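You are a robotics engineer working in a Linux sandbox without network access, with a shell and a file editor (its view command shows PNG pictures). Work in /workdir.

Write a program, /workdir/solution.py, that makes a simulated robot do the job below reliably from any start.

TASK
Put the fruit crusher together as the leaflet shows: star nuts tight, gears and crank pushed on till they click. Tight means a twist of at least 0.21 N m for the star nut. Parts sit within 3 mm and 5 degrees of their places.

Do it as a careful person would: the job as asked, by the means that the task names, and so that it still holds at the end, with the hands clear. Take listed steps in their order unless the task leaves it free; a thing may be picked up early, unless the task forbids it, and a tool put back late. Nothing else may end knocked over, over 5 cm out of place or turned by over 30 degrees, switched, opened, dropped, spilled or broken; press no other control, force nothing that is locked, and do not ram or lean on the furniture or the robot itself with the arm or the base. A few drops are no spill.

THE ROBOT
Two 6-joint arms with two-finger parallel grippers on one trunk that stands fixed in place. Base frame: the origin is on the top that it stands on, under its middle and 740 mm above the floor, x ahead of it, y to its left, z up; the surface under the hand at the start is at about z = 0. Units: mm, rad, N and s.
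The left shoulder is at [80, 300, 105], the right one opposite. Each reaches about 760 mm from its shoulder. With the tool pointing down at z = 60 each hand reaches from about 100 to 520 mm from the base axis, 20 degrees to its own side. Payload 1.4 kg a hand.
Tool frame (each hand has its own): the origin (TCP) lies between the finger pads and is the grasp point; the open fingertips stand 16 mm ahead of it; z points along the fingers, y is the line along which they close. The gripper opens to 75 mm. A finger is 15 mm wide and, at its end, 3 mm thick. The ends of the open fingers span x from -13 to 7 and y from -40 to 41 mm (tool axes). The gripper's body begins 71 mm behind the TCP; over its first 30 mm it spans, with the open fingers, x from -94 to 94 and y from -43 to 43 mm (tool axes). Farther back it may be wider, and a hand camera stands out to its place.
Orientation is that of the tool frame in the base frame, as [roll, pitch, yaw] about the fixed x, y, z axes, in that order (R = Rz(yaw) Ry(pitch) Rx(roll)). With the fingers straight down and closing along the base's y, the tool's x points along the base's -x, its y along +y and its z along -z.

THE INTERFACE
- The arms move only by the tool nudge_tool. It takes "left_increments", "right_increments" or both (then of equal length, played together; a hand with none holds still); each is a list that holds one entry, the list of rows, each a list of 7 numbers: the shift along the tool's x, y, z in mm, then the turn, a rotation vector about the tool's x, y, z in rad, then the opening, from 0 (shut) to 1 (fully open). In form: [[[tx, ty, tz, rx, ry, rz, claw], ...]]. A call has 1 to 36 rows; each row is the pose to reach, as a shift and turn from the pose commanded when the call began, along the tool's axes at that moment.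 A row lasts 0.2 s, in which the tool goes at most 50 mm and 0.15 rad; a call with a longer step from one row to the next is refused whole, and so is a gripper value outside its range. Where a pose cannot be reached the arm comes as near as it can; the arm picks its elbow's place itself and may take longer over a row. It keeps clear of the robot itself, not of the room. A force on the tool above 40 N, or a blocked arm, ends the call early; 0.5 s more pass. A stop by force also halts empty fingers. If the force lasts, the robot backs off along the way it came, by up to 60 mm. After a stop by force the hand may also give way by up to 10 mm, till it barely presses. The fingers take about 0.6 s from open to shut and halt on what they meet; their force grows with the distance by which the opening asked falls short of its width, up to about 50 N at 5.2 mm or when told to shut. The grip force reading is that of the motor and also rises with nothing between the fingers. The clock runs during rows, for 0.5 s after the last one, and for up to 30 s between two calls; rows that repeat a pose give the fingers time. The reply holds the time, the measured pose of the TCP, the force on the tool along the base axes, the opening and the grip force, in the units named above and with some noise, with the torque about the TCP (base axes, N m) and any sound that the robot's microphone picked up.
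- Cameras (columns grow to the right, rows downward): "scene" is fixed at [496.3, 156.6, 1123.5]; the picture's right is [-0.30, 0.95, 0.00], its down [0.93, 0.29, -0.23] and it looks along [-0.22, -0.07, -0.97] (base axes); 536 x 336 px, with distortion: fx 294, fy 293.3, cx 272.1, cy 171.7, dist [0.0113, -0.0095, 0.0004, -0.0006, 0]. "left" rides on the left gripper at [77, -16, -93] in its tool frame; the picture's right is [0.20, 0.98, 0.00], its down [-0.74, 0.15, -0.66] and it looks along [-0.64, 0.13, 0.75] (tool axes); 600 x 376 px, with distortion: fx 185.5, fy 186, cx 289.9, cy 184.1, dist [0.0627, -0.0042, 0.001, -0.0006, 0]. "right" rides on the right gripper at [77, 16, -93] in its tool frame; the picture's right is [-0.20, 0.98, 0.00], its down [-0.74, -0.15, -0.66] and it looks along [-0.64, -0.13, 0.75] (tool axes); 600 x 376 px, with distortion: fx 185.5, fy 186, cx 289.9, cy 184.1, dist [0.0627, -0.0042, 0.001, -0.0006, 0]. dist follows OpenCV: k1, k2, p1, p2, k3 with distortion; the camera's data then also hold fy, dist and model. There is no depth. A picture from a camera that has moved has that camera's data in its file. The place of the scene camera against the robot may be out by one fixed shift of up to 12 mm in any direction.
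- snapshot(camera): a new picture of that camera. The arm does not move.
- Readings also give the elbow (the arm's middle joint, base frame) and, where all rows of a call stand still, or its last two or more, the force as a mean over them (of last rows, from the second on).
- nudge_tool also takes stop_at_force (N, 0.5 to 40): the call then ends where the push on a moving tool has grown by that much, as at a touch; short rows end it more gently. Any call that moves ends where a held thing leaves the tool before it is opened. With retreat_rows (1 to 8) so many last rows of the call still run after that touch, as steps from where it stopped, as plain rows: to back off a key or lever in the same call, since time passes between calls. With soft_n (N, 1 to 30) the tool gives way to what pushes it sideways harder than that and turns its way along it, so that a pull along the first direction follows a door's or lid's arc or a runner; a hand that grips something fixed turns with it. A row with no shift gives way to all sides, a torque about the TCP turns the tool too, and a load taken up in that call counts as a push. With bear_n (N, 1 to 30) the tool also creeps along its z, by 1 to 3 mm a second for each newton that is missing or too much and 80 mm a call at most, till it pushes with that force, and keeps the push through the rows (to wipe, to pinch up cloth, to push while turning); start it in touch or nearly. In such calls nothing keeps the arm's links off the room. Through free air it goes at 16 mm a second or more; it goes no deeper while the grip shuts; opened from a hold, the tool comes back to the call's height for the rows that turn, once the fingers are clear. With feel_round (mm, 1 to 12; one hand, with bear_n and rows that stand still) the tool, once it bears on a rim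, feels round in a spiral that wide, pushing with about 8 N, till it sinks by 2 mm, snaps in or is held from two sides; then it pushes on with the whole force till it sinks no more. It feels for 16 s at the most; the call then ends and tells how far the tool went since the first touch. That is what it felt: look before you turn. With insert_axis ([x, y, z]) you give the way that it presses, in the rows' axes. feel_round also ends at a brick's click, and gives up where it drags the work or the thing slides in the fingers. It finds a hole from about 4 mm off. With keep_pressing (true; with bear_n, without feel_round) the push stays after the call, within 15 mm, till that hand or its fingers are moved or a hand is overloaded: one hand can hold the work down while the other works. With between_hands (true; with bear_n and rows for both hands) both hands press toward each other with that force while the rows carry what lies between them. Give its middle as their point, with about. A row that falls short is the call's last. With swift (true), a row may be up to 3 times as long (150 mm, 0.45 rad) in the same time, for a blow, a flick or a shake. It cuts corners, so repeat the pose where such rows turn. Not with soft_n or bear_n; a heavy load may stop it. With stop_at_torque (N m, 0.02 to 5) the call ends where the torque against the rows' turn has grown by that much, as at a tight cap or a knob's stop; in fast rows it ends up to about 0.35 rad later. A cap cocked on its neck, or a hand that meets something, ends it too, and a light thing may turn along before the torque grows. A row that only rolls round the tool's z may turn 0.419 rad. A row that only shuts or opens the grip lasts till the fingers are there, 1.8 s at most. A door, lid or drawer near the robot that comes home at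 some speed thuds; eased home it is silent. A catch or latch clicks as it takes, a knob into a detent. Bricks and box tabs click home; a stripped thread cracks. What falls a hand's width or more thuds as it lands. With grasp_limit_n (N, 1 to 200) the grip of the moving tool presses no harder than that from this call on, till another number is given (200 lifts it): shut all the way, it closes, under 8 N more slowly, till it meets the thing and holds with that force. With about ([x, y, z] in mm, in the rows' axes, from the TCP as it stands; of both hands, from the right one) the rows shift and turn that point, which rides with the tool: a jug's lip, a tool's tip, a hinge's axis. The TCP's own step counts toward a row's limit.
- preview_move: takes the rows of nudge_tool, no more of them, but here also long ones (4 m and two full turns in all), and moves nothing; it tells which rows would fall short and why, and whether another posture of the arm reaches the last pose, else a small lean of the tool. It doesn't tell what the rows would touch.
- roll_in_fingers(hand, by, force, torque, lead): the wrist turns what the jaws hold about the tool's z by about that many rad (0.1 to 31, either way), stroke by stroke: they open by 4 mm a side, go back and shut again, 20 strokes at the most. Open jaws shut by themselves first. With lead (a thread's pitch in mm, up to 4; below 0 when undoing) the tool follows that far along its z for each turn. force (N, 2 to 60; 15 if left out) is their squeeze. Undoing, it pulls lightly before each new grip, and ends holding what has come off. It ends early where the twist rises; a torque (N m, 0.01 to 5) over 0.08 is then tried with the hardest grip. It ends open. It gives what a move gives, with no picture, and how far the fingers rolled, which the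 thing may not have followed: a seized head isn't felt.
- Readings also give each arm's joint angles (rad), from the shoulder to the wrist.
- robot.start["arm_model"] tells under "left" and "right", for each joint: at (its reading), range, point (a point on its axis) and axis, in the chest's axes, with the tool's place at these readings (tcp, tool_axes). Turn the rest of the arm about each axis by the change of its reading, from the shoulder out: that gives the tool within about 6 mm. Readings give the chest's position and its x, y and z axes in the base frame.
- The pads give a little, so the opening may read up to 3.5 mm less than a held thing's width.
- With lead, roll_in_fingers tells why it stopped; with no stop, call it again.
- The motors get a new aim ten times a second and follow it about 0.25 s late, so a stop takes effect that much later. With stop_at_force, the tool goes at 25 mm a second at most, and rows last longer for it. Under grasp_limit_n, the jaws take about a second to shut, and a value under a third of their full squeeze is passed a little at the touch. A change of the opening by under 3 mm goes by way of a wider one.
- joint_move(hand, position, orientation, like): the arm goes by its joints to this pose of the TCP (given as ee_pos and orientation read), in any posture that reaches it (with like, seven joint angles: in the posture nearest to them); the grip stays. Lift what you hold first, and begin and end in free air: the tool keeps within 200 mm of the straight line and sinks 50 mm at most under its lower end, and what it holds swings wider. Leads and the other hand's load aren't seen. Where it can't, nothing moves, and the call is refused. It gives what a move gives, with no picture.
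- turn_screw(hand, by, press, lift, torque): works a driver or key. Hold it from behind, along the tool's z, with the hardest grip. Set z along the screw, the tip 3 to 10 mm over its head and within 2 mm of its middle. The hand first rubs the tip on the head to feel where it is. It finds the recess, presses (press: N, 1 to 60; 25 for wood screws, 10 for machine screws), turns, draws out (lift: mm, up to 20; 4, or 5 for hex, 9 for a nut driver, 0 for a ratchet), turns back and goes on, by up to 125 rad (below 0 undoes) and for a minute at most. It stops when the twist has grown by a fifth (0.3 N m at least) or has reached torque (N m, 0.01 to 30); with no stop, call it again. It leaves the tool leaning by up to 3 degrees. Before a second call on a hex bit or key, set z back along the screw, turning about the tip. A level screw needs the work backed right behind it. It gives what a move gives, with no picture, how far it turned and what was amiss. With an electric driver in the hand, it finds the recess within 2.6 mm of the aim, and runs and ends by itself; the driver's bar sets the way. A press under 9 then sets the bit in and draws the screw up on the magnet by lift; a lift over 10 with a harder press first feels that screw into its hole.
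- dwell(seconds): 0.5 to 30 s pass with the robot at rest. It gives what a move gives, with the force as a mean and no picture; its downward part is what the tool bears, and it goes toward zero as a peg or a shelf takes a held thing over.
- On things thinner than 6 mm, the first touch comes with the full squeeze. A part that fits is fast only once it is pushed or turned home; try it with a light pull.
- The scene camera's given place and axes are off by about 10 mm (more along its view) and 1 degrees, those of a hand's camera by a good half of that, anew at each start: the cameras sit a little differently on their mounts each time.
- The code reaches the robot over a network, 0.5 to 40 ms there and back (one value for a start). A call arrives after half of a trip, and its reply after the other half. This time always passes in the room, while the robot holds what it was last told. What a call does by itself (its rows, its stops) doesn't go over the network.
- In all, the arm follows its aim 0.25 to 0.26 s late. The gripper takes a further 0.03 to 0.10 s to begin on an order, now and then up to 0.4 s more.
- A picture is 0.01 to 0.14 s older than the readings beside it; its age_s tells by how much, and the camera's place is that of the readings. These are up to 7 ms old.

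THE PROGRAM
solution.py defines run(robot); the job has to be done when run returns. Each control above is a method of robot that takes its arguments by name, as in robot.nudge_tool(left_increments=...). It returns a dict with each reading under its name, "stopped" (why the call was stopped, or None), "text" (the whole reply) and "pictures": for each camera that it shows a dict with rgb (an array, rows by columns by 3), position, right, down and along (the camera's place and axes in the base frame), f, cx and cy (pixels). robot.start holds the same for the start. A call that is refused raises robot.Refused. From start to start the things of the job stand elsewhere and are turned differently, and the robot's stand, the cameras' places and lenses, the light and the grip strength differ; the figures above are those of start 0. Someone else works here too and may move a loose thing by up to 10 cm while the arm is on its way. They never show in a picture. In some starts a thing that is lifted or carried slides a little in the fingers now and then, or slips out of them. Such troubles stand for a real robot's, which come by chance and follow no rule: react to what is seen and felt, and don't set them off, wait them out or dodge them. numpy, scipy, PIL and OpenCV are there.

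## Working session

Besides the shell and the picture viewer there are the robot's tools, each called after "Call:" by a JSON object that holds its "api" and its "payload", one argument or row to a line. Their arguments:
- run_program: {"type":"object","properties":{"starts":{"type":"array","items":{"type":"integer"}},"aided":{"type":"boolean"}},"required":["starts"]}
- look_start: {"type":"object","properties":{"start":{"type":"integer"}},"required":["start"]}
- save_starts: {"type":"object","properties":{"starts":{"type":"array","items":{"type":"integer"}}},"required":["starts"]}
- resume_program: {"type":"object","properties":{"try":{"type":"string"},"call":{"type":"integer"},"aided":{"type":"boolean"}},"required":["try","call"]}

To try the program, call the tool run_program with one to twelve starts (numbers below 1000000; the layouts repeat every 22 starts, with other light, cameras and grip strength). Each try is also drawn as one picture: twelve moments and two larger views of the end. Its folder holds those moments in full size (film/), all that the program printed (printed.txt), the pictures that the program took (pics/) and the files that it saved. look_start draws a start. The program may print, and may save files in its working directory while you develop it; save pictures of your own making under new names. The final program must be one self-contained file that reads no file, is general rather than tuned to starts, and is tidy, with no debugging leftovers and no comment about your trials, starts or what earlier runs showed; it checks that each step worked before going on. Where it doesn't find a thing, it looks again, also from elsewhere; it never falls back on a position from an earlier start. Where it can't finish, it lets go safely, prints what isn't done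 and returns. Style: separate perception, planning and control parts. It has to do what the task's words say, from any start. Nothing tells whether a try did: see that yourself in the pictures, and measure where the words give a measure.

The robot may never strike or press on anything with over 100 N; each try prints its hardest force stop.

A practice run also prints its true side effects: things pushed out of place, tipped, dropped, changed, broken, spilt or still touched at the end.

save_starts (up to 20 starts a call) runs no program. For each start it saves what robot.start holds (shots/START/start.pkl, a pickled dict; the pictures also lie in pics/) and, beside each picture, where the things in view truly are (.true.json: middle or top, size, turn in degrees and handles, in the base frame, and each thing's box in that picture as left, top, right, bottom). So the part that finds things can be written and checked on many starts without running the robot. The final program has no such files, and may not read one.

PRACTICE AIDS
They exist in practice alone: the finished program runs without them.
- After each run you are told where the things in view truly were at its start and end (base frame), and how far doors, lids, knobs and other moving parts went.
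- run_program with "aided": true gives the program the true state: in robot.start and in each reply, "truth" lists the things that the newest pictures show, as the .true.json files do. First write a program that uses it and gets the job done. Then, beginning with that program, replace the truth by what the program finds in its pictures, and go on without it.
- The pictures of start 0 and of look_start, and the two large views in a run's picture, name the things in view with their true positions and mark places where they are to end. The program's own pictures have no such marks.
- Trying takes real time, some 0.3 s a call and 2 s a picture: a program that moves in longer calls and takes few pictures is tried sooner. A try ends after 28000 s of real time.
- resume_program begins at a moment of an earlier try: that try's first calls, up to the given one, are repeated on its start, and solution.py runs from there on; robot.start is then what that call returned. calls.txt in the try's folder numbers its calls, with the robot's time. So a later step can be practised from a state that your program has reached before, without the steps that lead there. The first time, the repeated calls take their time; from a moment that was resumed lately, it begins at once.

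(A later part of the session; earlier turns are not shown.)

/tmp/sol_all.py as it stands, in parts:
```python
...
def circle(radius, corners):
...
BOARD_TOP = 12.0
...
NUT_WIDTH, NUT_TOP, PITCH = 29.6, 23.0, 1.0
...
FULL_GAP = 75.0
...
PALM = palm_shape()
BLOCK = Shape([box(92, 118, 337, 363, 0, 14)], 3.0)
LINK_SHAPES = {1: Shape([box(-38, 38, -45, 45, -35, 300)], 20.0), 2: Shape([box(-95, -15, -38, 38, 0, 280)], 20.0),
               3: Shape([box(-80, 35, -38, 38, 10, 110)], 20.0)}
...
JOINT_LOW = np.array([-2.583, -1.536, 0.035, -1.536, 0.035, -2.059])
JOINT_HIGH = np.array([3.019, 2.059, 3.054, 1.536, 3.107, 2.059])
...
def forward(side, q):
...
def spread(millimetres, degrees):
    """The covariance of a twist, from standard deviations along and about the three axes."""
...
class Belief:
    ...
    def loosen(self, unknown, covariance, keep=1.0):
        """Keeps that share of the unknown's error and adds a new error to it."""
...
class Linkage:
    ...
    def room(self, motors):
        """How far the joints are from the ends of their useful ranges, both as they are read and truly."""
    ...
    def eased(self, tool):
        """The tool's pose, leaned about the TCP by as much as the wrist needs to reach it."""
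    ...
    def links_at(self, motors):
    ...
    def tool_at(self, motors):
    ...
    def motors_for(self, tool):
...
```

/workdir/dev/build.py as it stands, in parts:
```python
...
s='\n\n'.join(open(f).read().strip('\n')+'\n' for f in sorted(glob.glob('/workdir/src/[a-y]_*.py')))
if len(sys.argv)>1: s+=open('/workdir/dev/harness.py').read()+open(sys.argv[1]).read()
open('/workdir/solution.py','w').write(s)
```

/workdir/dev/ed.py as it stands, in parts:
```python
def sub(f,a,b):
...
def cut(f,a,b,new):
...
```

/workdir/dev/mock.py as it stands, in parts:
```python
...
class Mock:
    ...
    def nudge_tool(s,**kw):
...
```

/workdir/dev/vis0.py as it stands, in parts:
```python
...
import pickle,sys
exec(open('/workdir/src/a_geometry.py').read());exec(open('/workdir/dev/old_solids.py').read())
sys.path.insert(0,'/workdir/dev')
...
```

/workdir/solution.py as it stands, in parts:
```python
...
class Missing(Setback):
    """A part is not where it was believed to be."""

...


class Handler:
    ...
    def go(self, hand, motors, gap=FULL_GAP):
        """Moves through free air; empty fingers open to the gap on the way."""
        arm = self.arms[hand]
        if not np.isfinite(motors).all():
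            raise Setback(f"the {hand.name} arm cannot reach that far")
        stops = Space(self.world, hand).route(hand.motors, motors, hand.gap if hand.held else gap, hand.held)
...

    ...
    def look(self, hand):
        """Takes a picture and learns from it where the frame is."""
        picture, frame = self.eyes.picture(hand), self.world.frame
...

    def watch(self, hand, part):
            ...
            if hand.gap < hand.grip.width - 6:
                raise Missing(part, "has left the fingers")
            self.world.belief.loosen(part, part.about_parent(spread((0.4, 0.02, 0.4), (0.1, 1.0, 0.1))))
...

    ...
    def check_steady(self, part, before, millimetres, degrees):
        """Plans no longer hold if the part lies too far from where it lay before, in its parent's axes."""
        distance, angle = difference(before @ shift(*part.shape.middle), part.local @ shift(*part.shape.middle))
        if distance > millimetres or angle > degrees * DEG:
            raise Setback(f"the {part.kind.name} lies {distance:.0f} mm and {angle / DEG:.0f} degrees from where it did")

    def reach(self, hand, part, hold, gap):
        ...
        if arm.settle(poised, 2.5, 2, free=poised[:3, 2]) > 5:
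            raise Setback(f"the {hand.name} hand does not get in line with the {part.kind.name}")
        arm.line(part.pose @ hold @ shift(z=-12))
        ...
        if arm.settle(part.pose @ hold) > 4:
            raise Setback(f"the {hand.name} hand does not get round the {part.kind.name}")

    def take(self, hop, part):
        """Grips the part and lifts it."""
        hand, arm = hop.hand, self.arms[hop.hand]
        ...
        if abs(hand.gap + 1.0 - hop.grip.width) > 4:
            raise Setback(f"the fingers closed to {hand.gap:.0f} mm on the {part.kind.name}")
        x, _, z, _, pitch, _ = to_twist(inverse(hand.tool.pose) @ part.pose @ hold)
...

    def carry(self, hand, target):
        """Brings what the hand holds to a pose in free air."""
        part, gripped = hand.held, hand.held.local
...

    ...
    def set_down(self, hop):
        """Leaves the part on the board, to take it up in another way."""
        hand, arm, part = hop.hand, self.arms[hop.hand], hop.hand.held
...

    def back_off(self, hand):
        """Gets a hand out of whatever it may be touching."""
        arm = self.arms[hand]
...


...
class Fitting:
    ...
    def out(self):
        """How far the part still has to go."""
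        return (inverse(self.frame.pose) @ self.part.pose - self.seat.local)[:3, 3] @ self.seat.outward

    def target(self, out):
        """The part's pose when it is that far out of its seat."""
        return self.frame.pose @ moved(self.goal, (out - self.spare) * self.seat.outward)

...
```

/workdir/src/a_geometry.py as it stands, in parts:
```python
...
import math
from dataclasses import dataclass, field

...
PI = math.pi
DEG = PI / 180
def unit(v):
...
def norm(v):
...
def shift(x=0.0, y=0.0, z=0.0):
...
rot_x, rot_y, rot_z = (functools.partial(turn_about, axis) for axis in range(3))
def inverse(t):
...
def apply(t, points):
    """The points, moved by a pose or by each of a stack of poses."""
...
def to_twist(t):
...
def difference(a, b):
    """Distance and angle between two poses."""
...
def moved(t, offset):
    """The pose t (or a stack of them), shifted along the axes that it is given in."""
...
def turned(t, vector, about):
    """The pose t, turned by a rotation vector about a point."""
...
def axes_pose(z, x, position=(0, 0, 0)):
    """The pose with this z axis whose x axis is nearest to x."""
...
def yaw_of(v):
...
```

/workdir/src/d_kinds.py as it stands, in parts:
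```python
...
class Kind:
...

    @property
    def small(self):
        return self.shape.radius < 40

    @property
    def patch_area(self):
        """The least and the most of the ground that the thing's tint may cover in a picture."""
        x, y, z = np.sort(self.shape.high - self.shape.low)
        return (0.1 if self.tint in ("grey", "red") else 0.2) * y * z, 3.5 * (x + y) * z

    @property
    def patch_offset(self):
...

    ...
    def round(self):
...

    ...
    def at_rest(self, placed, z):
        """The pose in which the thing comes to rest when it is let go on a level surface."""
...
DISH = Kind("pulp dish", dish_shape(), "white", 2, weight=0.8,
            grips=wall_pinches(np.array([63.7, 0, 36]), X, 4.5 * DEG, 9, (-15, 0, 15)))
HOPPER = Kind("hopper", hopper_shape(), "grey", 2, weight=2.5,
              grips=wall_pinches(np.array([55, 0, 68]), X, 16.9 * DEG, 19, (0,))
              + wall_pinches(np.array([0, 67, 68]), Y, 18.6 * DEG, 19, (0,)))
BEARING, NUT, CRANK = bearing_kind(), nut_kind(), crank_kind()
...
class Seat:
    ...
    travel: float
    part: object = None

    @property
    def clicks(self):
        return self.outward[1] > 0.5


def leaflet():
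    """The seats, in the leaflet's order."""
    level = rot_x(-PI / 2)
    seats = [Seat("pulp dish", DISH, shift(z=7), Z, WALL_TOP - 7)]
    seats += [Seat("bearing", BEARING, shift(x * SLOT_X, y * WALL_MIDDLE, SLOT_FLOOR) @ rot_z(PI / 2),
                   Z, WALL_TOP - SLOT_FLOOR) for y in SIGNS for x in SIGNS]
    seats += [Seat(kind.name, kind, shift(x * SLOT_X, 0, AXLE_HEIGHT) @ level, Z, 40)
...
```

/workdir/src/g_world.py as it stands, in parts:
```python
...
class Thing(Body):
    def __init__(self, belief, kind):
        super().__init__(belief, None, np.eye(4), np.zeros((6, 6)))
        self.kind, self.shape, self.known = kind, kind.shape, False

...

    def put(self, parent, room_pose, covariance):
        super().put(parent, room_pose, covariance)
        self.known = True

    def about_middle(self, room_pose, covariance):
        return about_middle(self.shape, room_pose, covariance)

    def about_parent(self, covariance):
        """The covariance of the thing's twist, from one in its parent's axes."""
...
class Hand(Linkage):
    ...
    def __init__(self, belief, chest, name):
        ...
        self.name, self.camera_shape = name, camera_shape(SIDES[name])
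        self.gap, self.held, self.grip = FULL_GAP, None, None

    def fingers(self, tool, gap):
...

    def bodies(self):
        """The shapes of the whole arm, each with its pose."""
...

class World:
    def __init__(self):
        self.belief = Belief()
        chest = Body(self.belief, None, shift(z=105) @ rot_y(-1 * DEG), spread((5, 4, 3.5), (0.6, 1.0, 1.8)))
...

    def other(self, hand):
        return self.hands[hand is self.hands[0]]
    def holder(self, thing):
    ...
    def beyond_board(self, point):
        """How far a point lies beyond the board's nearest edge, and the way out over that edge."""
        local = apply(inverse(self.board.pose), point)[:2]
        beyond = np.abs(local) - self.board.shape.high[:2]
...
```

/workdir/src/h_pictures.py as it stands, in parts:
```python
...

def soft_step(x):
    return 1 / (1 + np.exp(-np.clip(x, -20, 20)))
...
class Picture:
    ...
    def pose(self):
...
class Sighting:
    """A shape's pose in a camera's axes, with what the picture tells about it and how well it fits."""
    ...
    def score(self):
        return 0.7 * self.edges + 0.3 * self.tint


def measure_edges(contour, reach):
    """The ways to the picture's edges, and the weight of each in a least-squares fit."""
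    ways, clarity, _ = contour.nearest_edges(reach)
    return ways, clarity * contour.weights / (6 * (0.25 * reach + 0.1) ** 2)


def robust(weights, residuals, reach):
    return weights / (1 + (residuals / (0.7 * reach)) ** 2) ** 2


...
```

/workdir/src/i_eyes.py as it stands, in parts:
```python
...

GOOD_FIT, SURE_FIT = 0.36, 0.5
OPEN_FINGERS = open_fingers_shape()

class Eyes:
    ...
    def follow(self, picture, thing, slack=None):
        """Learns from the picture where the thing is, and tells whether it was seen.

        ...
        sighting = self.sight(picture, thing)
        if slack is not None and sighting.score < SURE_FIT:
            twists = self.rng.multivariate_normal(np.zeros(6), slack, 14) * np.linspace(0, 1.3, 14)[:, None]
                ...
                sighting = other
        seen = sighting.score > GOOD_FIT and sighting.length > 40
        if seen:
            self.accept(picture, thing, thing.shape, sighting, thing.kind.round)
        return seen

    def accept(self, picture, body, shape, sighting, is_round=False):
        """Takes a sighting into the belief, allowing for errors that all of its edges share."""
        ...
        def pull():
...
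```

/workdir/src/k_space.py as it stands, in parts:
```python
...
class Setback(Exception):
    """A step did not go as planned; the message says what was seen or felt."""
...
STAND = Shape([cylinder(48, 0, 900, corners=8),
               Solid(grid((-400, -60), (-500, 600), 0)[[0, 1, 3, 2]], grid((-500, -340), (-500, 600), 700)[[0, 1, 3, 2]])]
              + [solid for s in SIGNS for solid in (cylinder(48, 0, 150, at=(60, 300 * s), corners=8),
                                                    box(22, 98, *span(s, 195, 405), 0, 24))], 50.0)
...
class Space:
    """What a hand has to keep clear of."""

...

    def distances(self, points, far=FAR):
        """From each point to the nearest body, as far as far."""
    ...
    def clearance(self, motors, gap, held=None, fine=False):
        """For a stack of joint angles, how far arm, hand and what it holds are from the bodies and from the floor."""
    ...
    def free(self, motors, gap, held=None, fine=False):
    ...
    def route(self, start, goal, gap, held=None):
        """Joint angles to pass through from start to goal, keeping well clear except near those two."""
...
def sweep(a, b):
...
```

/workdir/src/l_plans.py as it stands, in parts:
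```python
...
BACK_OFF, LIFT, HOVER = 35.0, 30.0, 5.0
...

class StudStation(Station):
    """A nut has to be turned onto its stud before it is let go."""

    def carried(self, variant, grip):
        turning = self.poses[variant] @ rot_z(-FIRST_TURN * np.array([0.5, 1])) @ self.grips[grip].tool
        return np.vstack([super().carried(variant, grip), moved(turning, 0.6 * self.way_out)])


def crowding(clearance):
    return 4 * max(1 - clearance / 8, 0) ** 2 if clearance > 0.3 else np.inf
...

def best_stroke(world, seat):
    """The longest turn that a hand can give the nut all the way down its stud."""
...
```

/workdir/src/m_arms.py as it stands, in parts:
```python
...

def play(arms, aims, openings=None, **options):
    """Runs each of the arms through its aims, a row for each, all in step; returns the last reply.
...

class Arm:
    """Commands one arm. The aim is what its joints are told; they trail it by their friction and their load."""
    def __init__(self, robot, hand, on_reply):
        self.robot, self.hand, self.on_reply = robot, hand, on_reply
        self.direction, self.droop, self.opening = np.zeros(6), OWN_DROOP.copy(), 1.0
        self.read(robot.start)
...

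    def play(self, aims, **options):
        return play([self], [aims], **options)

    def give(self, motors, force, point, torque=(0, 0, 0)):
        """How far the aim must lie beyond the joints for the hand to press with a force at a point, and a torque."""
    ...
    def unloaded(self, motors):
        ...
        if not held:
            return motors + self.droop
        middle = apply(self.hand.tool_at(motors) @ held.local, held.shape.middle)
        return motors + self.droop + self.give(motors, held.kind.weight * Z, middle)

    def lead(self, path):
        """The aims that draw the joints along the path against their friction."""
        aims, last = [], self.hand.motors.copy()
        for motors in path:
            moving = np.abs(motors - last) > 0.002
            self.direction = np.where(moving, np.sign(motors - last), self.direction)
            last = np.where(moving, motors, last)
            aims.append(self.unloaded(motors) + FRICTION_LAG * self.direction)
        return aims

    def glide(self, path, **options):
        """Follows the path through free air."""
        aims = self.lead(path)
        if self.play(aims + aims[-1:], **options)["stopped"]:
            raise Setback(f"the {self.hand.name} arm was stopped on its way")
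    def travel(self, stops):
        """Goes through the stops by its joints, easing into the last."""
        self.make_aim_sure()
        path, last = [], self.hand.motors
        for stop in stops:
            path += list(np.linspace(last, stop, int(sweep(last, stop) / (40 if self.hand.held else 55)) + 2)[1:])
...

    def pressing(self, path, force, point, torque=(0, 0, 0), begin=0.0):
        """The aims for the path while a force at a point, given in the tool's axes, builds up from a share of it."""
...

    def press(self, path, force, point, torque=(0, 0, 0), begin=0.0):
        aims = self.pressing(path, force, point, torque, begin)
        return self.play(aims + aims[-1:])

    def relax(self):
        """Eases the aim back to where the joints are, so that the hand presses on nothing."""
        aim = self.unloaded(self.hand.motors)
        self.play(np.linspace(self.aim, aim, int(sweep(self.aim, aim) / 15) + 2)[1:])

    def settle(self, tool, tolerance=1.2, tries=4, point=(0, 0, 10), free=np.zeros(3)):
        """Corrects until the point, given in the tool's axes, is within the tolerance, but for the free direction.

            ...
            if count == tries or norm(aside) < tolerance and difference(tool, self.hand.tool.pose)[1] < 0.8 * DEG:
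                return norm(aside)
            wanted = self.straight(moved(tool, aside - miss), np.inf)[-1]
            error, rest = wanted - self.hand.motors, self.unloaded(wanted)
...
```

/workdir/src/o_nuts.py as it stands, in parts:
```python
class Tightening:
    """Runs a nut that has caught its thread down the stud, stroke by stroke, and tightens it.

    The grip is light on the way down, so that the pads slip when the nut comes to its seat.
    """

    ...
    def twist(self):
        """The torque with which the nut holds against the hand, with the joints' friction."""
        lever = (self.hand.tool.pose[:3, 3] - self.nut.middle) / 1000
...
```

View /workdir/start0/pics/000_scene.png

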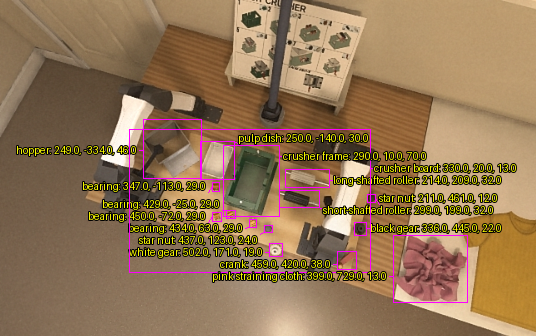

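```bash
cd /workdir/dev; cat > /tmp/e1.py <<'E'
import sys; sys.path.insert(0,'/workdir/dev')
from ed import *
# --- sightings
sub('src/h_pictures.py','''        return 0.7 * self.edges + 0.3 * self.tint

''','''        return 0.7 * self.edges + 0.3 * self.tint

    @property
    def seen(self):
        return self.score > GOOD_FIT and self.length > 40

    @property
    def absent(self):
        """Enough of the shape should show, and does not."""
        return self.score < POOR_FIT and self.length > 100

''')
sub('src/h_pictures.py','''def soft_step(x):''','''POOR_FIT, GOOD_FIT, SURE_FIT = 0.27, 0.36, 0.5


def soft_step(x):''')
sub('src/i_eyes.py','GOOD_FIT, SURE_FIT = 0.36, 0.5\n','')
sub('src/i_eyes.py','"""Learns from the picture where the thing is, and tells whether it was seen.','"""Learns from the picture where the thing is, and returns the sighting.')
sub('src/i_eyes.py','if slack is not None and sighting.score < SURE_FIT:','if slack is not None and sighting.score < SURE_FIT and sighting.length > 20:')
sub('src/i_eyes.py','''        seen = sighting.score > GOOD_FIT and sighting.length > 40
        if seen:
            self.accept(picture, thing, thing.shape, sighting, thing.kind.round)
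        return seen
''','''        if sighting.seen:
            self.accept(picture, thing, thing.shape, sighting, thing.kind.round)
        return sighting
''')
# --- kinds
sub('src/d_kinds.py','''    @property
    def patch_area(self):''','''    @property
    def height(self):
        """How high the thing may stand."""
        return max(np.ptp(apply(rest, self.shape.corners)[:, 2]) for rest in self.rests)

    @property
    def patch_area(self):''')
cut('src/d_kinds.py','    part: object = None\n','\n\ndef leaflet','''    part: object = None
    done: bool = False

    @property
    def clicks(self):
        return self.outward[1] > 0.5

    def nearest(self, local):
        """Of the poses in which the part sits, the one that is nearest to this."""
        error = inverse(self.local) @ local
        period = 2 * PI / (3600 if self.kind.round or self.kind in (NUT, CRANK) else self.kind.symmetry)
        return self.local @ rot_z(round(yaw_of(error[:3, 0]) / period) * period)
''')
# --- world
sub('src/g_world.py','self.kind, self.shape, self.known = kind, kind.shape, False','self.kind, self.shape, self.known, self.inspected = kind, kind.shape, False, False')
sub('src/g_world.py','''    def about_middle(self, room_pose, covariance):
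        return about_middle(self.shape, room_pose, covariance)
''','''    def forget(self):
        """The thing's pose is kept only as the place where it was last seen."""
        self.put(None, self.pose, np.zeros((6, 6)))
        self.known = self.inspected = False

    def about_middle(self, covariance):
        """The covariance of the thing's twist, from one in the room's axes."""
        return about_middle(self.shape, self.pose, covariance)
''')
sub('src/g_world.py','''    def put(self, parent, room_pose, covariance):
        super().put(parent, room_pose, covariance)
        self.known = True
''','''    def put(self, parent, room_pose, covariance):
        """The covariance is given in the room's axes."""
        super().put(parent, room_pose, about_middle(self.shape, room_pose, covariance))
        self.known = True
''')
sub('src/g_world.py','self.gap, self.held, self.grip = FULL_GAP, None, None','self.gap, self.held, self.grip, self.gripped_gap = FULL_GAP, None, None, 0.0')
cut('src/g_world.py','    def bodies(self):','\n\nclass World','''    @property
    def has_lost_part(self):
        return bool(self.held) and self.gap < 0.4 * self.gripped_gap

    def bodies(self, motors=None):
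        """The shapes of the whole arm, each with its pose, as it stands or at other joint angles."""
        motors = self.motors if motors is None else motors
        tool, links = self.tool_at(motors), self.links_at(motors)
        return (self.fingers(tool, self.gap) + [(PALM, tool), (self.camera_shape, tool)]
                + [(shape, links[k]) for k, shape in LINK_SHAPES.items()])
''')
sub('src/g_world.py','''        local = apply(inverse(self.board.pose), point)[:2]''','''        local = apply(inverse(self.board.pose), point)[:2]''')
# --- space
cut('src/k_space.py','    """What a hand has to keep clear of."""','    def distances','''    """What a hand has to keep clear of. Things that are not known may stand anywhere up to the floor."""

    def __init__(self, world, hand, ignore=(), other_arm=True, floor=0.0):
        self.world, self.hand, self.floor, self.bodies = world, hand, floor, []
        self.on_board = inverse(world.board.pose)
        self.add((thing.shape, thing.pose) for thing in world.things
                 if thing.known and thing not in ignore and thing.parent is not hand.tool and thing is not world.board)
        self.add([(STAND, np.eye(4)), (BLOCK, world.board.pose)] + (world.other(hand).bodies() if other_arm else []))

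    def add(self, bodies):
        self.bodies += [(shape, inverse(placed), apply(placed, shape.corners)) for shape, placed in bodies]

    def height(self, points):
        """How far points are from the board, the table and the floor."""
        beside = (np.abs(apply(self.on_board, points)[..., :2]) - self.world.board.shape.high[:2]).max(-1)
        return np.minimum(points[..., 2] - self.floor, np.maximum(beside, points[..., 2] - BOARD_TOP))

''')
# --- plans
cut('src/l_plans.py','class StudStation(Station):','def crowding','''class StudStation(Station):
    """A nut has to be turned onto its stud before it is let go."""

    def carried(self, variant, grip):
        turning = self.poses[variant] @ rot_z(FIRST_TURN * np.array([0.5, 1])) @ self.grips[grip].tool
        return np.vstack([super().carried(variant, grip), moved(turning, 0.6 * self.way_out), moved(turning, self.way_out)])


''')
sub('src/l_plans.py','''def best_stroke(world, seat):''','''def first_turn(world, hand, end, travel):
    """The longest turn with which the hand can bring the nut that it holds to this pose on the top of its stud."""
    angles, space = np.arange(FIRST_TURN, 110 * DEG, 5 * DEG), Space(world, hand, other_arm=False)
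    tools, fits = end @ rot_z(angles) @ inverse(hand.held.local), np.ones(len(angles), bool)
    for out in (travel - 2, travel + 20):
        motors = hand.motors_for(moved(tools, out * Z))
        fits &= hand.room(motors) > 0.06
        if fits.any():
            fits[fits] = space.clearance(motors[fits], hand.gap, fine=True)[0] > 3.5
    return angles[max(np.argmin(np.r_[fits, False]) - 1, 0)]


def best_stroke(world, seat):''')
# --- arms
sub('src/m_arms.py','self.direction, self.droop, self.opening = np.zeros(6), OWN_DROOP.copy(), 1.0','self.direction, self.trim, self.opening = np.zeros(6), np.zeros(6), 1.0')
sub('src/m_arms.py','return motors + self.droop\n','return motors + OWN_DROOP\n')
sub('src/m_arms.py','return motors + self.droop + ','return motors + OWN_DROOP + ')
cut('src/m_arms.py','    def lead(self, path):','    def glide','''    def lead(self, path):
        """The aims that draw the joints along the path against their friction.

        What settling has just found to be needed beyond that is kept for each joint till it turns round.
        """
        aims, last, trim, self.trim = [], self.hand.motors.copy(), self.trim, np.zeros(6)
        for motors in path:
            moving = np.abs(motors - last) > 0.002
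            direction = np.where(moving, np.sign(motors - last), self.direction)
            trim, last, self.direction = trim * (direction == self.direction), np.where(moving, motors, last), direction
            aims.append(self.unloaded(motors) + FRICTION_LAG * direction + trim)
        return aims

''')
sub('src/m_arms.py','''        self.make_aim_sure()
        path, last = [], self.hand.motors
''','''        self.make_aim_sure()
        path, last, self.trim = [], self.hand.motors, np.zeros(6)
''')
sub('src/m_arms.py','''        aim = self.unloaded(self.hand.motors)
        self.play(''','''        aim, self.trim = self.unloaded(self.hand.motors), np.zeros(6)
        self.play(''')
sub('src/m_arms.py','''                return norm(aside)
''','''                lag = self.aim - self.unloaded(self.hand.motors) - FRICTION_LAG * self.direction
                self.trim = np.clip(lag, -FRICTION_LAG, FRICTION_LAG) * (norm(aside) < 2 * tolerance)
                return norm(aside)
''')
cut('src/m_arms.py','def play(arms, aims','class Arm:','')
cut('src/m_arms.py','    def play(self, aims, **options):','    def give','''    def play(self, aims, openings=None, **options):
        """Runs through the aims, with the fingers' opening for each if given; returns the last reply."""
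        side, pace = self.hand.side, 2.8 if "swift" in options else 1.0
        stops, rows = [self.aim, *np.clip(aims, JOINT_LOW + 0.005, JOINT_HIGH - 0.005)], []
        for last, aim, opening in zip(stops, stops[1:], openings or itertools.repeat(self.opening)):
            stride = np.divide(difference(forward(side, last), forward(side, aim)), (44, 0.13)).max()
            rows += [np.append(row, opening) for row in np.linspace(last, aim, int(stride / pace) + 2)[1:]]
        while True:
            rows = np.array(rows)
            twists = np.array([to_twist(t) for t in inverse(forward(side, self.aim)) @ forward(side, rows[:36, :6])])
            count = (np.maximum.accumulate(np.linalg.norm(twists[:, 3:], axis=1)) < 2.6).sum()
            increments = {self.hand.name + "_increments": [np.c_[twists[:count], rows[:count, 6]].tolist()]}
            reply = self.robot.nudge_tool(**increments, **options)
            self.on_reply(reply)
            self.aim, self.opening, rows = rows[count - 1, :6], float(rows[count - 1, 6]), rows[count:]
            if reply["stopped"] or "out of reach" in reply["text"]:
                self.aim, self.aim_is_sure, rows = self.hand.motors, False, []
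            if not len(rows):
                return reply

''')
cut('src/m_arms.py','    def pressing(self','    def relax','''    def press(self, path, force, point, torque=(0, 0, 0), begin=0.0):
        """Follows the path while a force at a point, given in the tool's axes, builds up from a share of it."""
        count = int((1 - begin) * norm(force) / 4) + 1
        path = list(path) + [path[-1]] * max(count - len(path), 0)
        shares = np.minimum(begin + (1 - begin) * np.arange(1, len(path) + 1) / count, 1)
        aims = [aim + share * self.give(motors, force, apply(self.hand.tool_at(motors), point), torque)
                for aim, motors, share in zip(self.lead(path), path, shares)]
        if self.play(aims + aims[-1:])["stopped"]:
            raise Setback(f"the {self.hand.name} arm was stopped while it pressed")

''')
E
python /tmp/e1.py
cat > /workdir/src/n_handling.py <<'E'
# ======================================================================
# Control II: looking, taking, carrying and putting down
# ======================================================================

class Missing(Setback):
    """A thing is not where it was believed to be."""

    def __init__(self, thing, message):
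        super().__init__(f"the {thing.kind.name} {message}")
        self.thing = thing


class Handler:
    def __init__(self, robot):
        self.robot, self.world, self.clicks = robot, World(), 0
        self.arms = {hand: Arm(robot, hand, self.read) for hand in self.world.hands}
        self.eyes = Eyes(robot, self.world)

    def read(self, reply):
        self.clicks += any(sound in str(reply.get("heard")) for sound in ("snap", "click"))
        for arm in self.arms.values():
            arm.read(reply)

    def go(self, hand, motors, gap=FULL_GAP):
        """Moves through free air; empty fingers open to the gap on the way."""
        arm = self.arms[hand]
        if not np.isfinite(motors).all():
            raise Setback(f"the {hand.name} arm cannot reach that far")
        space = Space(self.world, hand, floor=self.world.unseen_height)
        stops = space.route(hand.motors, motors, hand.gap if hand.held else gap, hand.held)
        if not hand.held:
            arm.opening = min(gap / FULL_GAP, 1.0)
        arm.travel(stops)

    def park(self, hand):
        if sweep(hand.motors, PARKED) > 60:
            self.go(hand, PARKED)

    def look(self, hand):
        """Takes a picture and learns from it where the frame is."""
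        picture, frame = self.eyes.picture(hand), self.world.frame
        if frame.known and not self.eyes.follow(picture, frame).seen:
            sighting = self.eyes.follow(picture, frame, frame.about_middle(spread((4, 4, 0.1), (0.1, 0.1, 2))))
            if sighting.absent and sighting.length > 700:
                raise Missing(frame, "is not where it was")
        for thing in self.world.things:
            if thing.kind is HOPPER and thing.parent is frame and frame.known:
                self.eyes.follow(picture, thing)
        return picture

    def sight(self, hand, part):
        """Takes a picture with the hand's camera and learns from it where the part is."""
        if self.world.holder(part):
            slack = part.about_parent(spread((5, 1, 5), (3, 14, 3)))
        else:
            slack = part.about_middle(spread(4, 4) if part.parent else spread((7, 7, 1), (3, 3, 12)))
        return self.eyes.follow(self.look(hand), part, slack)

    def witness(self, hand, part, point, path=()):
        """Lets the other hand look at a point of the part, from the side, and out of the way of the hand's path."""
        other, own_view = self.world.other(hand), unit(hand.camera.pose[:3, 3] - point)
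        space = Space(self.world, other, floor=self.world.unseen_height)
        space.add(body for motors in path for body in hand.bodies(motors))
        distances = 100 + part.shape.radius * 0.7, 300
        motors = view_for(space, point, distances, 0.0, lambda views: 4 * (views @ own_view) ** 2, [part])
        if motors is None:
            return Sighting(np.eye(4))
        self.go(other, motors)
        return self.sight(other, part)

    def watch(self, hand, part):
        """Makes sure that a part is still where it was, and learns more closely where that is."""
        if hand.held is part:
            if hand.has_lost_part:
                raise Missing(part, "has left the fingers")
            self.world.belief.loosen(part, part.about_parent(spread((0.4, 0.02, 0.4), (0.1, 1.0, 0.1))))
            if self.sight(hand, part).absent and not self.witness(hand, part, part.middle).seen and hand.grip.mounts:
                hand.grip = replace(hand.grip, mounts=False)
                raise Setback(f"it cannot be seen how the {part.kind.name} sits in the fingers")
        else:
            sighting = self.sight(hand, part)
            if sighting.absent or not sighting.seen and not part.parent:
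                raise Missing(part, "is not where it was")

    def check_steady(self, part, before, millimetres, degrees):
        """Plans no longer hold if the part lies too far from where it lay before, in its parent's axes."""
        distance, angle = difference(before @ shift(*part.shape.middle), part.local @ shift(*part.shape.middle))
        if distance > millimetres or angle > degrees * DEG:
            raise Setback(f"the {part.kind.name} lies {distance:.0f} mm and {angle / DEG:.0f} degrees from where it did")

    def reach(self, hand, part, tool, gap):
        """Brings the fingers, open to the gap, round the part; tool() tells where that is by the latest picture."""
        arm, planned = self.arms[hand], part.local
        self.park(self.world.other(hand))
        self.go(hand, hand.motors_for(hand.eased(tool() @ shift(z=-BACK_OFF))), gap)
        self.watch(hand, part)
        if not part.parent:
            self.check_steady(part, planned, 6, 12)
        poised = hand.eased(tool() @ shift(z=4 - BACK_OFF))
        if arm.settle(poised, 2.5, 2, free=poised[:3, 2]) > 5:
            raise Setback(f"the {hand.name} hand does not get in line with the {part.kind.name}")
        arm.line(tool() @ shift(z=-12))
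        self.watch(hand, part)
        arm.line(tool(), 5)
        if arm.settle(tool()) > 4:
            raise Setback(f"the {hand.name} hand does not get round the {part.kind.name}")

    def take(self, hop, part):
        """Grips the part and lifts it."""
        hand, arm = hop.hand, self.arms[hop.hand]
        hold = inverse(part.pose) @ hop.source @ hop.grip.tool
        self.reach(hand, part, lambda: part.pose @ hold, hop.grip.width + 2 * hop.pick_play)
        arm.set_gap(0)
        if abs(hand.gap + 1.0 - hop.grip.width) > 4:
            raise Setback(f"the fingers closed to {hand.gap:.0f} mm on the {part.kind.name}")
        x, _, z, _, pitch, _ = to_twist(inverse(hand.tool.pose) @ part.pose @ hold)
        part.put(hand.tool, hand.tool.pose @ shift(x, 0, z) @ rot_y(pitch) @ inverse(hop.grip.tool), np.zeros((6, 6)))
        self.world.belief.loosen(part, part.about_parent(spread((1.2, 0.4, 1.2), (1.2, 2.5, 1.2))))
        hand.held, hand.grip, hand.gripped_gap = part, hop.grip, hand.gap
        arm.line(moved(hand.tool.pose, LIFT * Z))
        self.watch(hand, part)

    def carry(self, hand, target):
        """Brings what the hand holds to a pose in free air."""
        part, gripped = hand.held, hand.held.local
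        self.park(self.world.other(hand))
        self.go(hand, hand.motors_for(hand.eased(target @ inverse(gripped))))
        self.watch(hand, part)
        self.check_steady(part, gripped, 3 + part.shape.radius / 20, 6)

    def let_go(self, hand, play):
        """Opens the fingers a little and draws them back."""
        arm, hand.held = self.arms[hand], None
        arm.set_gap(hand.gap + 2 + 2 * play)
        arm.line(hand.tool.pose @ shift(z=-BACK_OFF), 8)

    def set_down(self, hop):
        """Leaves the part on the board, to take it up in another way."""
        hand, arm, part = hop.hand, self.arms[hop.hand], hop.hand.held
        self.carry(hand, moved(hop.target, LIFT * Z))
        arm.line(moved(hop.target, 6 * Z) @ inverse(part.local), 8)
        arm.line(moved(hop.target, -3 * Z) @ inverse(part.local), 3)
        arm.relax()
        part.put(None, part.kind.at_rest(part.pose, BOARD_TOP), spread((3, 3, 0.5), (1.5, 1.5, 8)))
        self.let_go(hand, hop.drop_play)
        if self.sight(hand, part).score < SURE_FIT:
            part.inspected = False

    def back_off(self, hand):
        """Gets a hand out of whatever it may be touching."""
        arm = self.arms[hand]
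        arm.relax()
        if not hand.held and arm.opening * FULL_GAP < hand.gap:
            arm.set_gap(hand.gap + 10)
        if Space(self.world, hand).free(hand.motors[None], hand.gap, hand.held)[0] < 12:
            way = moved(hand.tool.pose, 25 * Z) if hand.held else hand.tool.pose @ shift(z=-25)
            if hand.room(hand.motors_for(way)) > -0.02:
                arm.line(way, 8)
E
rm /workdir/src/o_nuts.py
cat > /workdir/src/o_mounting.py <<'E'
# ======================================================================
# Control III: bringing a part onto its seat
# ======================================================================

class Fitting:
    """Brings the part that a hand holds onto its seat, and makes sure that it sits."""

    BITE, HOME = 4.0, 2.5

    def __init__(self, handler, hop, seat):
        self.handler, self.seat, self.play, self.world = handler, seat, hop.drop_play, handler.world
        self.hand, self.arm, self.part, self.frame = hop.hand, handler.arms[hop.hand], hop.hand.held, self.world.frame
        self.goal, self.aside = inverse(self.frame.pose) @ hop.target, np.zeros(3)
        self.spare = (self.goal - seat.local)[:3, 3] @ seat.outward

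    @property
    def outward(self):
        return self.frame.pose[:3, :3] @ self.seat.outward

    @property
    def local(self):
        return inverse(self.frame.pose) @ self.part.pose

    @property
    def out(self):
        """How far the part still has to go."""
        return (self.local - self.seat.local)[:3, 3] @ self.seat.outward

    def target(self, out):
        """The part's pose when it is that far out of its seat."""
        return self.frame.pose @ moved(self.goal, (out - self.spare) * self.seat.outward + self.aside)

    def tool(self, out):
        return self.target(out) @ inverse(self.part.local)

    def path(self):
        """Poses that the tool is going to pass."""
        return [self.tool(self.spare), self.tool(self.spare) @ shift(z=-BACK_OFF)]

    def push(self, out, force, step):
        self.arm.press(self.arm.straight(self.tool(out), step), -force * self.outward, self.part.local[:3, 3])

    def poise(self, out):
        self.arm.line(self.tool(out + 1), 6)
        self.arm.settle(self.tool(out), 0.6, 3, self.part.local[:3, 3], self.outward)

    def align(self):
        """Hovers before the seat, and learns from both hands' cameras how the part lies to it."""
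        self.aside = np.zeros(3)
        self.arm.line(self.tool(self.seat.travel + HOVER + 2), 6)
        self.arm.make_aim_sure()
        self.world.belief.loosen(self.part, self.part.about_middle(spread(1.5, 2)))
        self.handler.watch(self.hand, self.part)
        self.handler.witness(self.hand, self.part, self.part.pose[:3, 3], self.arm.joints_for(self.path()))

    def enter(self):
        """Tells whether the part got past the rim of its seat."""
        self.poise(self.seat.travel + HOVER - 1)
        self.push(self.seat.travel - 2 * self.BITE, 1, 2)
        return self.out < self.seat.travel - self.BITE

    def bring_home(self):
        """Tells whether the part went all the way."""
        for force in (2, 6):
            self.push(self.spare - 2, force * (self.spare < 1), 5)
            self.arm.relax()
            if self.out < self.spare + self.HOME:
                return True
        return False

    def mount(self):
        """Tries spot by spot, in widening rings round where the way in seems to be."""
        across = axes_pose(self.seat.outward, X)[:3, :2]
        for radius, count in ((1.2, 5), (2.1, 7), (3.0, 9)):
            self.align()
            for offset in [np.zeros(2), *circle(radius, count)]:
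                self.aside = across @ offset
                if self.enter() and self.bring_home():
                    return
            self.world.belief.loosen(self.frame, self.frame.about_middle(spread((0.5, 0.5, 0), (0, 0, 0.2))))
        self.arm.line(self.tool(self.seat.travel + 20), 6)
        raise Setback(f"the {self.seat.name} does not go on")

    def release(self, out=0.0):
        seated = self.frame.pose @ moved(self.seat.nearest(self.local), out * self.seat.outward)
        self.part.put(self.frame, seated, spread(1.5, 1.5))
        self.seat.part = self.part
        self.handler.let_go(self.hand, self.play)

    def sits(self):
        distance, angle = difference(self.seat.nearest(self.local), self.local)
        return distance < 3 and angle < 5 * DEG

    def verify(self):
        """Looks at the part that was let go, from the side too if there is any doubt."""
        sightings = [self.handler.sight(self.hand, self.part)]
        if sightings[0].score < SURE_FIT or sightings[0].share < 0.3 or not self.sits():
            sightings.append(self.handler.witness(self.hand, self.part, self.part.middle))
        if all(sighting.absent for sighting in sightings):
            raise Missing(self.part, "is not on its seat")
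        if not self.sits():
            self.seat.part = None
            raise Setback(f"the {self.seat.name} does not sit right")
        self.seat.done = True

    def run(self):
        self.handler.carry(self.hand, self.target(self.seat.travel + 20))
        self.mount()
        self.release()
        self.verify()


class DishFitting(Fitting):
    """The dish has room all round, so nothing guides it: it is steered all the way down."""

    def enter(self):
        self.poise(self.seat.travel + HOVER)
        self.arm.line(self.tool(self.spare + 20), 12)
        self.poise(self.spare + 4)
        return True


class ClickFitting(Fitting):
    """A gear or the crank is pushed along its shaft till it clicks."""

    def mount(self):
        self.clicks = self.handler.clicks
        super().mount()

    def bring_home(self):
        self.push(0, 1, 3)
        for force in (5, 8, 12, 16, 22):
            if self.handler.clicks == self.clicks:
                self.arm.press([self.hand.motors], -force * self.outward, self.part.local[:3, 3], begin=0.6)
        self.arm.relax()
        pushed, self.clicks = self.out, self.handler.clicks
        self.push(pushed + 10, -1, 3)
        self.arm.relax()
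        if self.out > pushed + 7.5 or pushed > 4:
            return False
        middle = moved(self.hand.tool.pose, (pushed - self.out) / 2 * self.outward)
        self.arm.settle(middle, 0.7, 3, self.part.local[:3, 3])
        return True

    def sits(self):
        """It has stood a pull, which tells more than a picture."""
        return True


class NutFitting(Fitting):
    """A star nut is turned on the top of its stud till its thread has caught."""

    def __init__(self, handler, hop, seat):
        super().__init__(handler, hop, seat)
        self.angle = first_turn(self.world, self.hand, hop.target, seat.travel)
        self.start = self.goal = self.goal @ rot_z(self.angle)

    def turning(self, out, step):
        angles = np.linspace(0, self.angle, int(self.angle / step) + 2)
        return self.target(out) @ rot_z(-angles) @ inverse(self.part.local)

    def path(self):
        turning = self.turning(self.seat.travel, 0.4)
        return [*turning, turning[-1] @ shift(z=-BACK_OFF)]

    def enter(self):
        self.poise(self.seat.travel + HOVER - 1)
        self.push(self.seat.travel - 2, 2, 2)
        path = self.arm.joints_for(self.turning(self.seat.travel - 2, 0.09)[1:])
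        self.arm.press(path, -2 * self.outward, self.part.local[:3, 3], begin=1.0)
        self.arm.relax()
        return True

    def bring_home(self):
        """Tells whether the nut stands a light pull."""
        before = self.out
        self.arm.line(moved(self.hand.tool.pose, 7 * self.outward), 2.5)
        caught = self.out < before + 3
        if caught:
            self.arm.relax()
        return caught

    def release(self):
        super().release(self.seat.travel - 1)

    def verify(self):
        self.handler.watch(self.hand, self.part)


class Tightening:
    """Runs a nut that has caught its thread down the stud, stroke by stroke, and tightens it.

    On the way down the grip is so light that the pads slip before the thread takes harm.
    """

    SQUEEZE, SEATED, TIGHT, TORQUE = 3.0, 0.3, 0.5, 0.7

    def __init__(self, handler, seat):
        self.handler, self.seat, self.nut, self.frame = handler, seat, seat.part, handler.world.frame
        self.stroke = best_stroke(handler.world, seat)
        self.hand, self.arm, self.rise = self.stroke.hand, handler.arms[self.stroke.hand], 0.0

    @property
    def out(self):
        return float(np.clip((self.nut.local - self.seat.local)[2, 3], 0, self.seat.travel))

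    @property
    def twist(self):
        """The torque with which the nut holds against the hand, with the joints' friction."""
        lever = (self.hand.tool.pose[:3, 3] - self.nut.middle) / 1000
        return (self.arm.torque + np.cross(lever, self.arm.force))[2]

    def tool(self, share=1.0):
        """The tool's pose when it has made that share of the stroke."""
        return self.frame.pose @ self.seat.local @ shift(z=self.out) @ rot_z(-share * self.stroke.angle) @ self.stroke.tool

    def aims(self, shares):
        return self.arm.lead(self.arm.joints_for([moved(self.tool(share), self.rise * Z) for share in shares]))

    def strokes(self, count):
        """Ends with the fingers still shut, and tells whether all went through."""
        shares = np.linspace(0, 1, int(self.stroke.angle / 0.33) + 2)
        back, forth = self.aims(shares[-2::-1]), self.aims(shares[1:])
        wide, narrow = (NUT_WIDTH + 2 * STROKE_PLAY) / FULL_GAP, (NUT_WIDTH - self.SQUEEZE) / FULL_GAP
        aims = [self.arm.aim] + (back + back[-1:] * 2 + forth + forth[-1:] * 2) * count
        openings = ([wide] * (len(back) + 2) + [narrow] * (len(forth) + 2)) * count
        if self.arm.play(aims[:-1], openings, swift=True)["stopped"]:
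            return False
        if not NUT_WIDTH - self.SQUEEZE + 0.7 < self.hand.gap < NUT_WIDTH + 2:
            raise Setback(f"the fingers closed to {self.hand.gap:.0f} mm on the star nut")
        angle = count * self.stroke.angle
        self.nut.local = self.nut.local @ shift(z=-min(PITCH * angle / (2 * PI), self.out)) @ rot_z(-angle)
        self.handler.world.belief.loosen(self.nut, spread((0, 0, 0.3), (0, 0, 4)))
        self.rise = np.clip(self.rise + 0.6 * (self.tool() - self.hand.tool.pose)[2, 3], -5, 5)
        return True

    def regain(self, share):
        """Opens the fingers and brings them to that share of the stroke."""
        self.arm.set_gap(NUT_WIDTH + 2 * STROKE_PLAY)
        self.arm.make_aim_sure()
        self.arm.line(self.tool(share))
        self.arm.settle(self.tool(share))

    def wrench(self):
        """Twists the nut with the hardest grip and a set torque; tells whether it held against that."""
        self.regain(0.2)
        self.arm.set_gap(0)
        for _ in range(3):
            onward = turned(self.hand.tool.pose, -0.01 * Z, self.nut.middle)
            self.arm.press(self.arm.joints_for([onward]), np.zeros(3), np.zeros(3), -1000 * self.TORQUE * Z)
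            if self.twist > self.TIGHT:
                self.arm.relax()
                return True
        self.regain(1.0)
        return False

    def run(self):
        self.handler.reach(self.hand, self.nut, self.tool, NUT_WIDTH + 2 * STROKE_PLAY)
        count = 2 if self.stroke.angle > 60 * DEG else 3
        for _ in range(int(1.8 * self.seat.travel / PITCH * 2 * PI / self.stroke.angle / count)):
            if not self.strokes(count):
                self.regain(1.0)
            elif (self.twist > self.SEATED or self.out == 0) and self.wrench():
                break
        else:
            raise Setback("the star nut does not get tight")
        self.handler.let_go(self.hand, STROKE_PLAY)
        self.handler.watch(self.hand, self.nut)
        if self.out > 3.5:
            raise Setback(f"the star nut is stiff {self.out:.0f} mm above its seat")
        self.seat.done = True


def fitting_for(seat):
    return ClickFitting if seat.clicks else {DISH: DishFitting, NUT: NutFitting}.get(seat.kind, Fitting)
E
cat > /tmp/e2.py <<'E'
import sys; sys.path.insert(0,'/workdir/dev')
from ed import *
sub('src/a_geometry.py','import dataclass, field','import dataclass, field, replace')
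sub('src/g_world.py','''    def other(self, hand):''','''    @property
    def unseen_height(self):
        """How high the things may stand whose places are not known."""
        return max((BOARD_TOP + thing.kind.height for thing in self.things if not thing.known), default=0.0)

    def other(self, hand):''')
E
python /tmp/e2.py; grep -h "took gap" /workdir/runs/013_start*/log.txt | awk '{print $4}' | sort -n | uniq -c | tr '\n' ' '
```

```text
      1 2.1       2 2.2       2 2.3       1 2.4       3 2.6       1 2.7      24 16.4       6 16.5       7 16.6       2 25.0       3 25.1       1 38.9       1 39.0       1 39.1       2 39.2       2 39.4 
```

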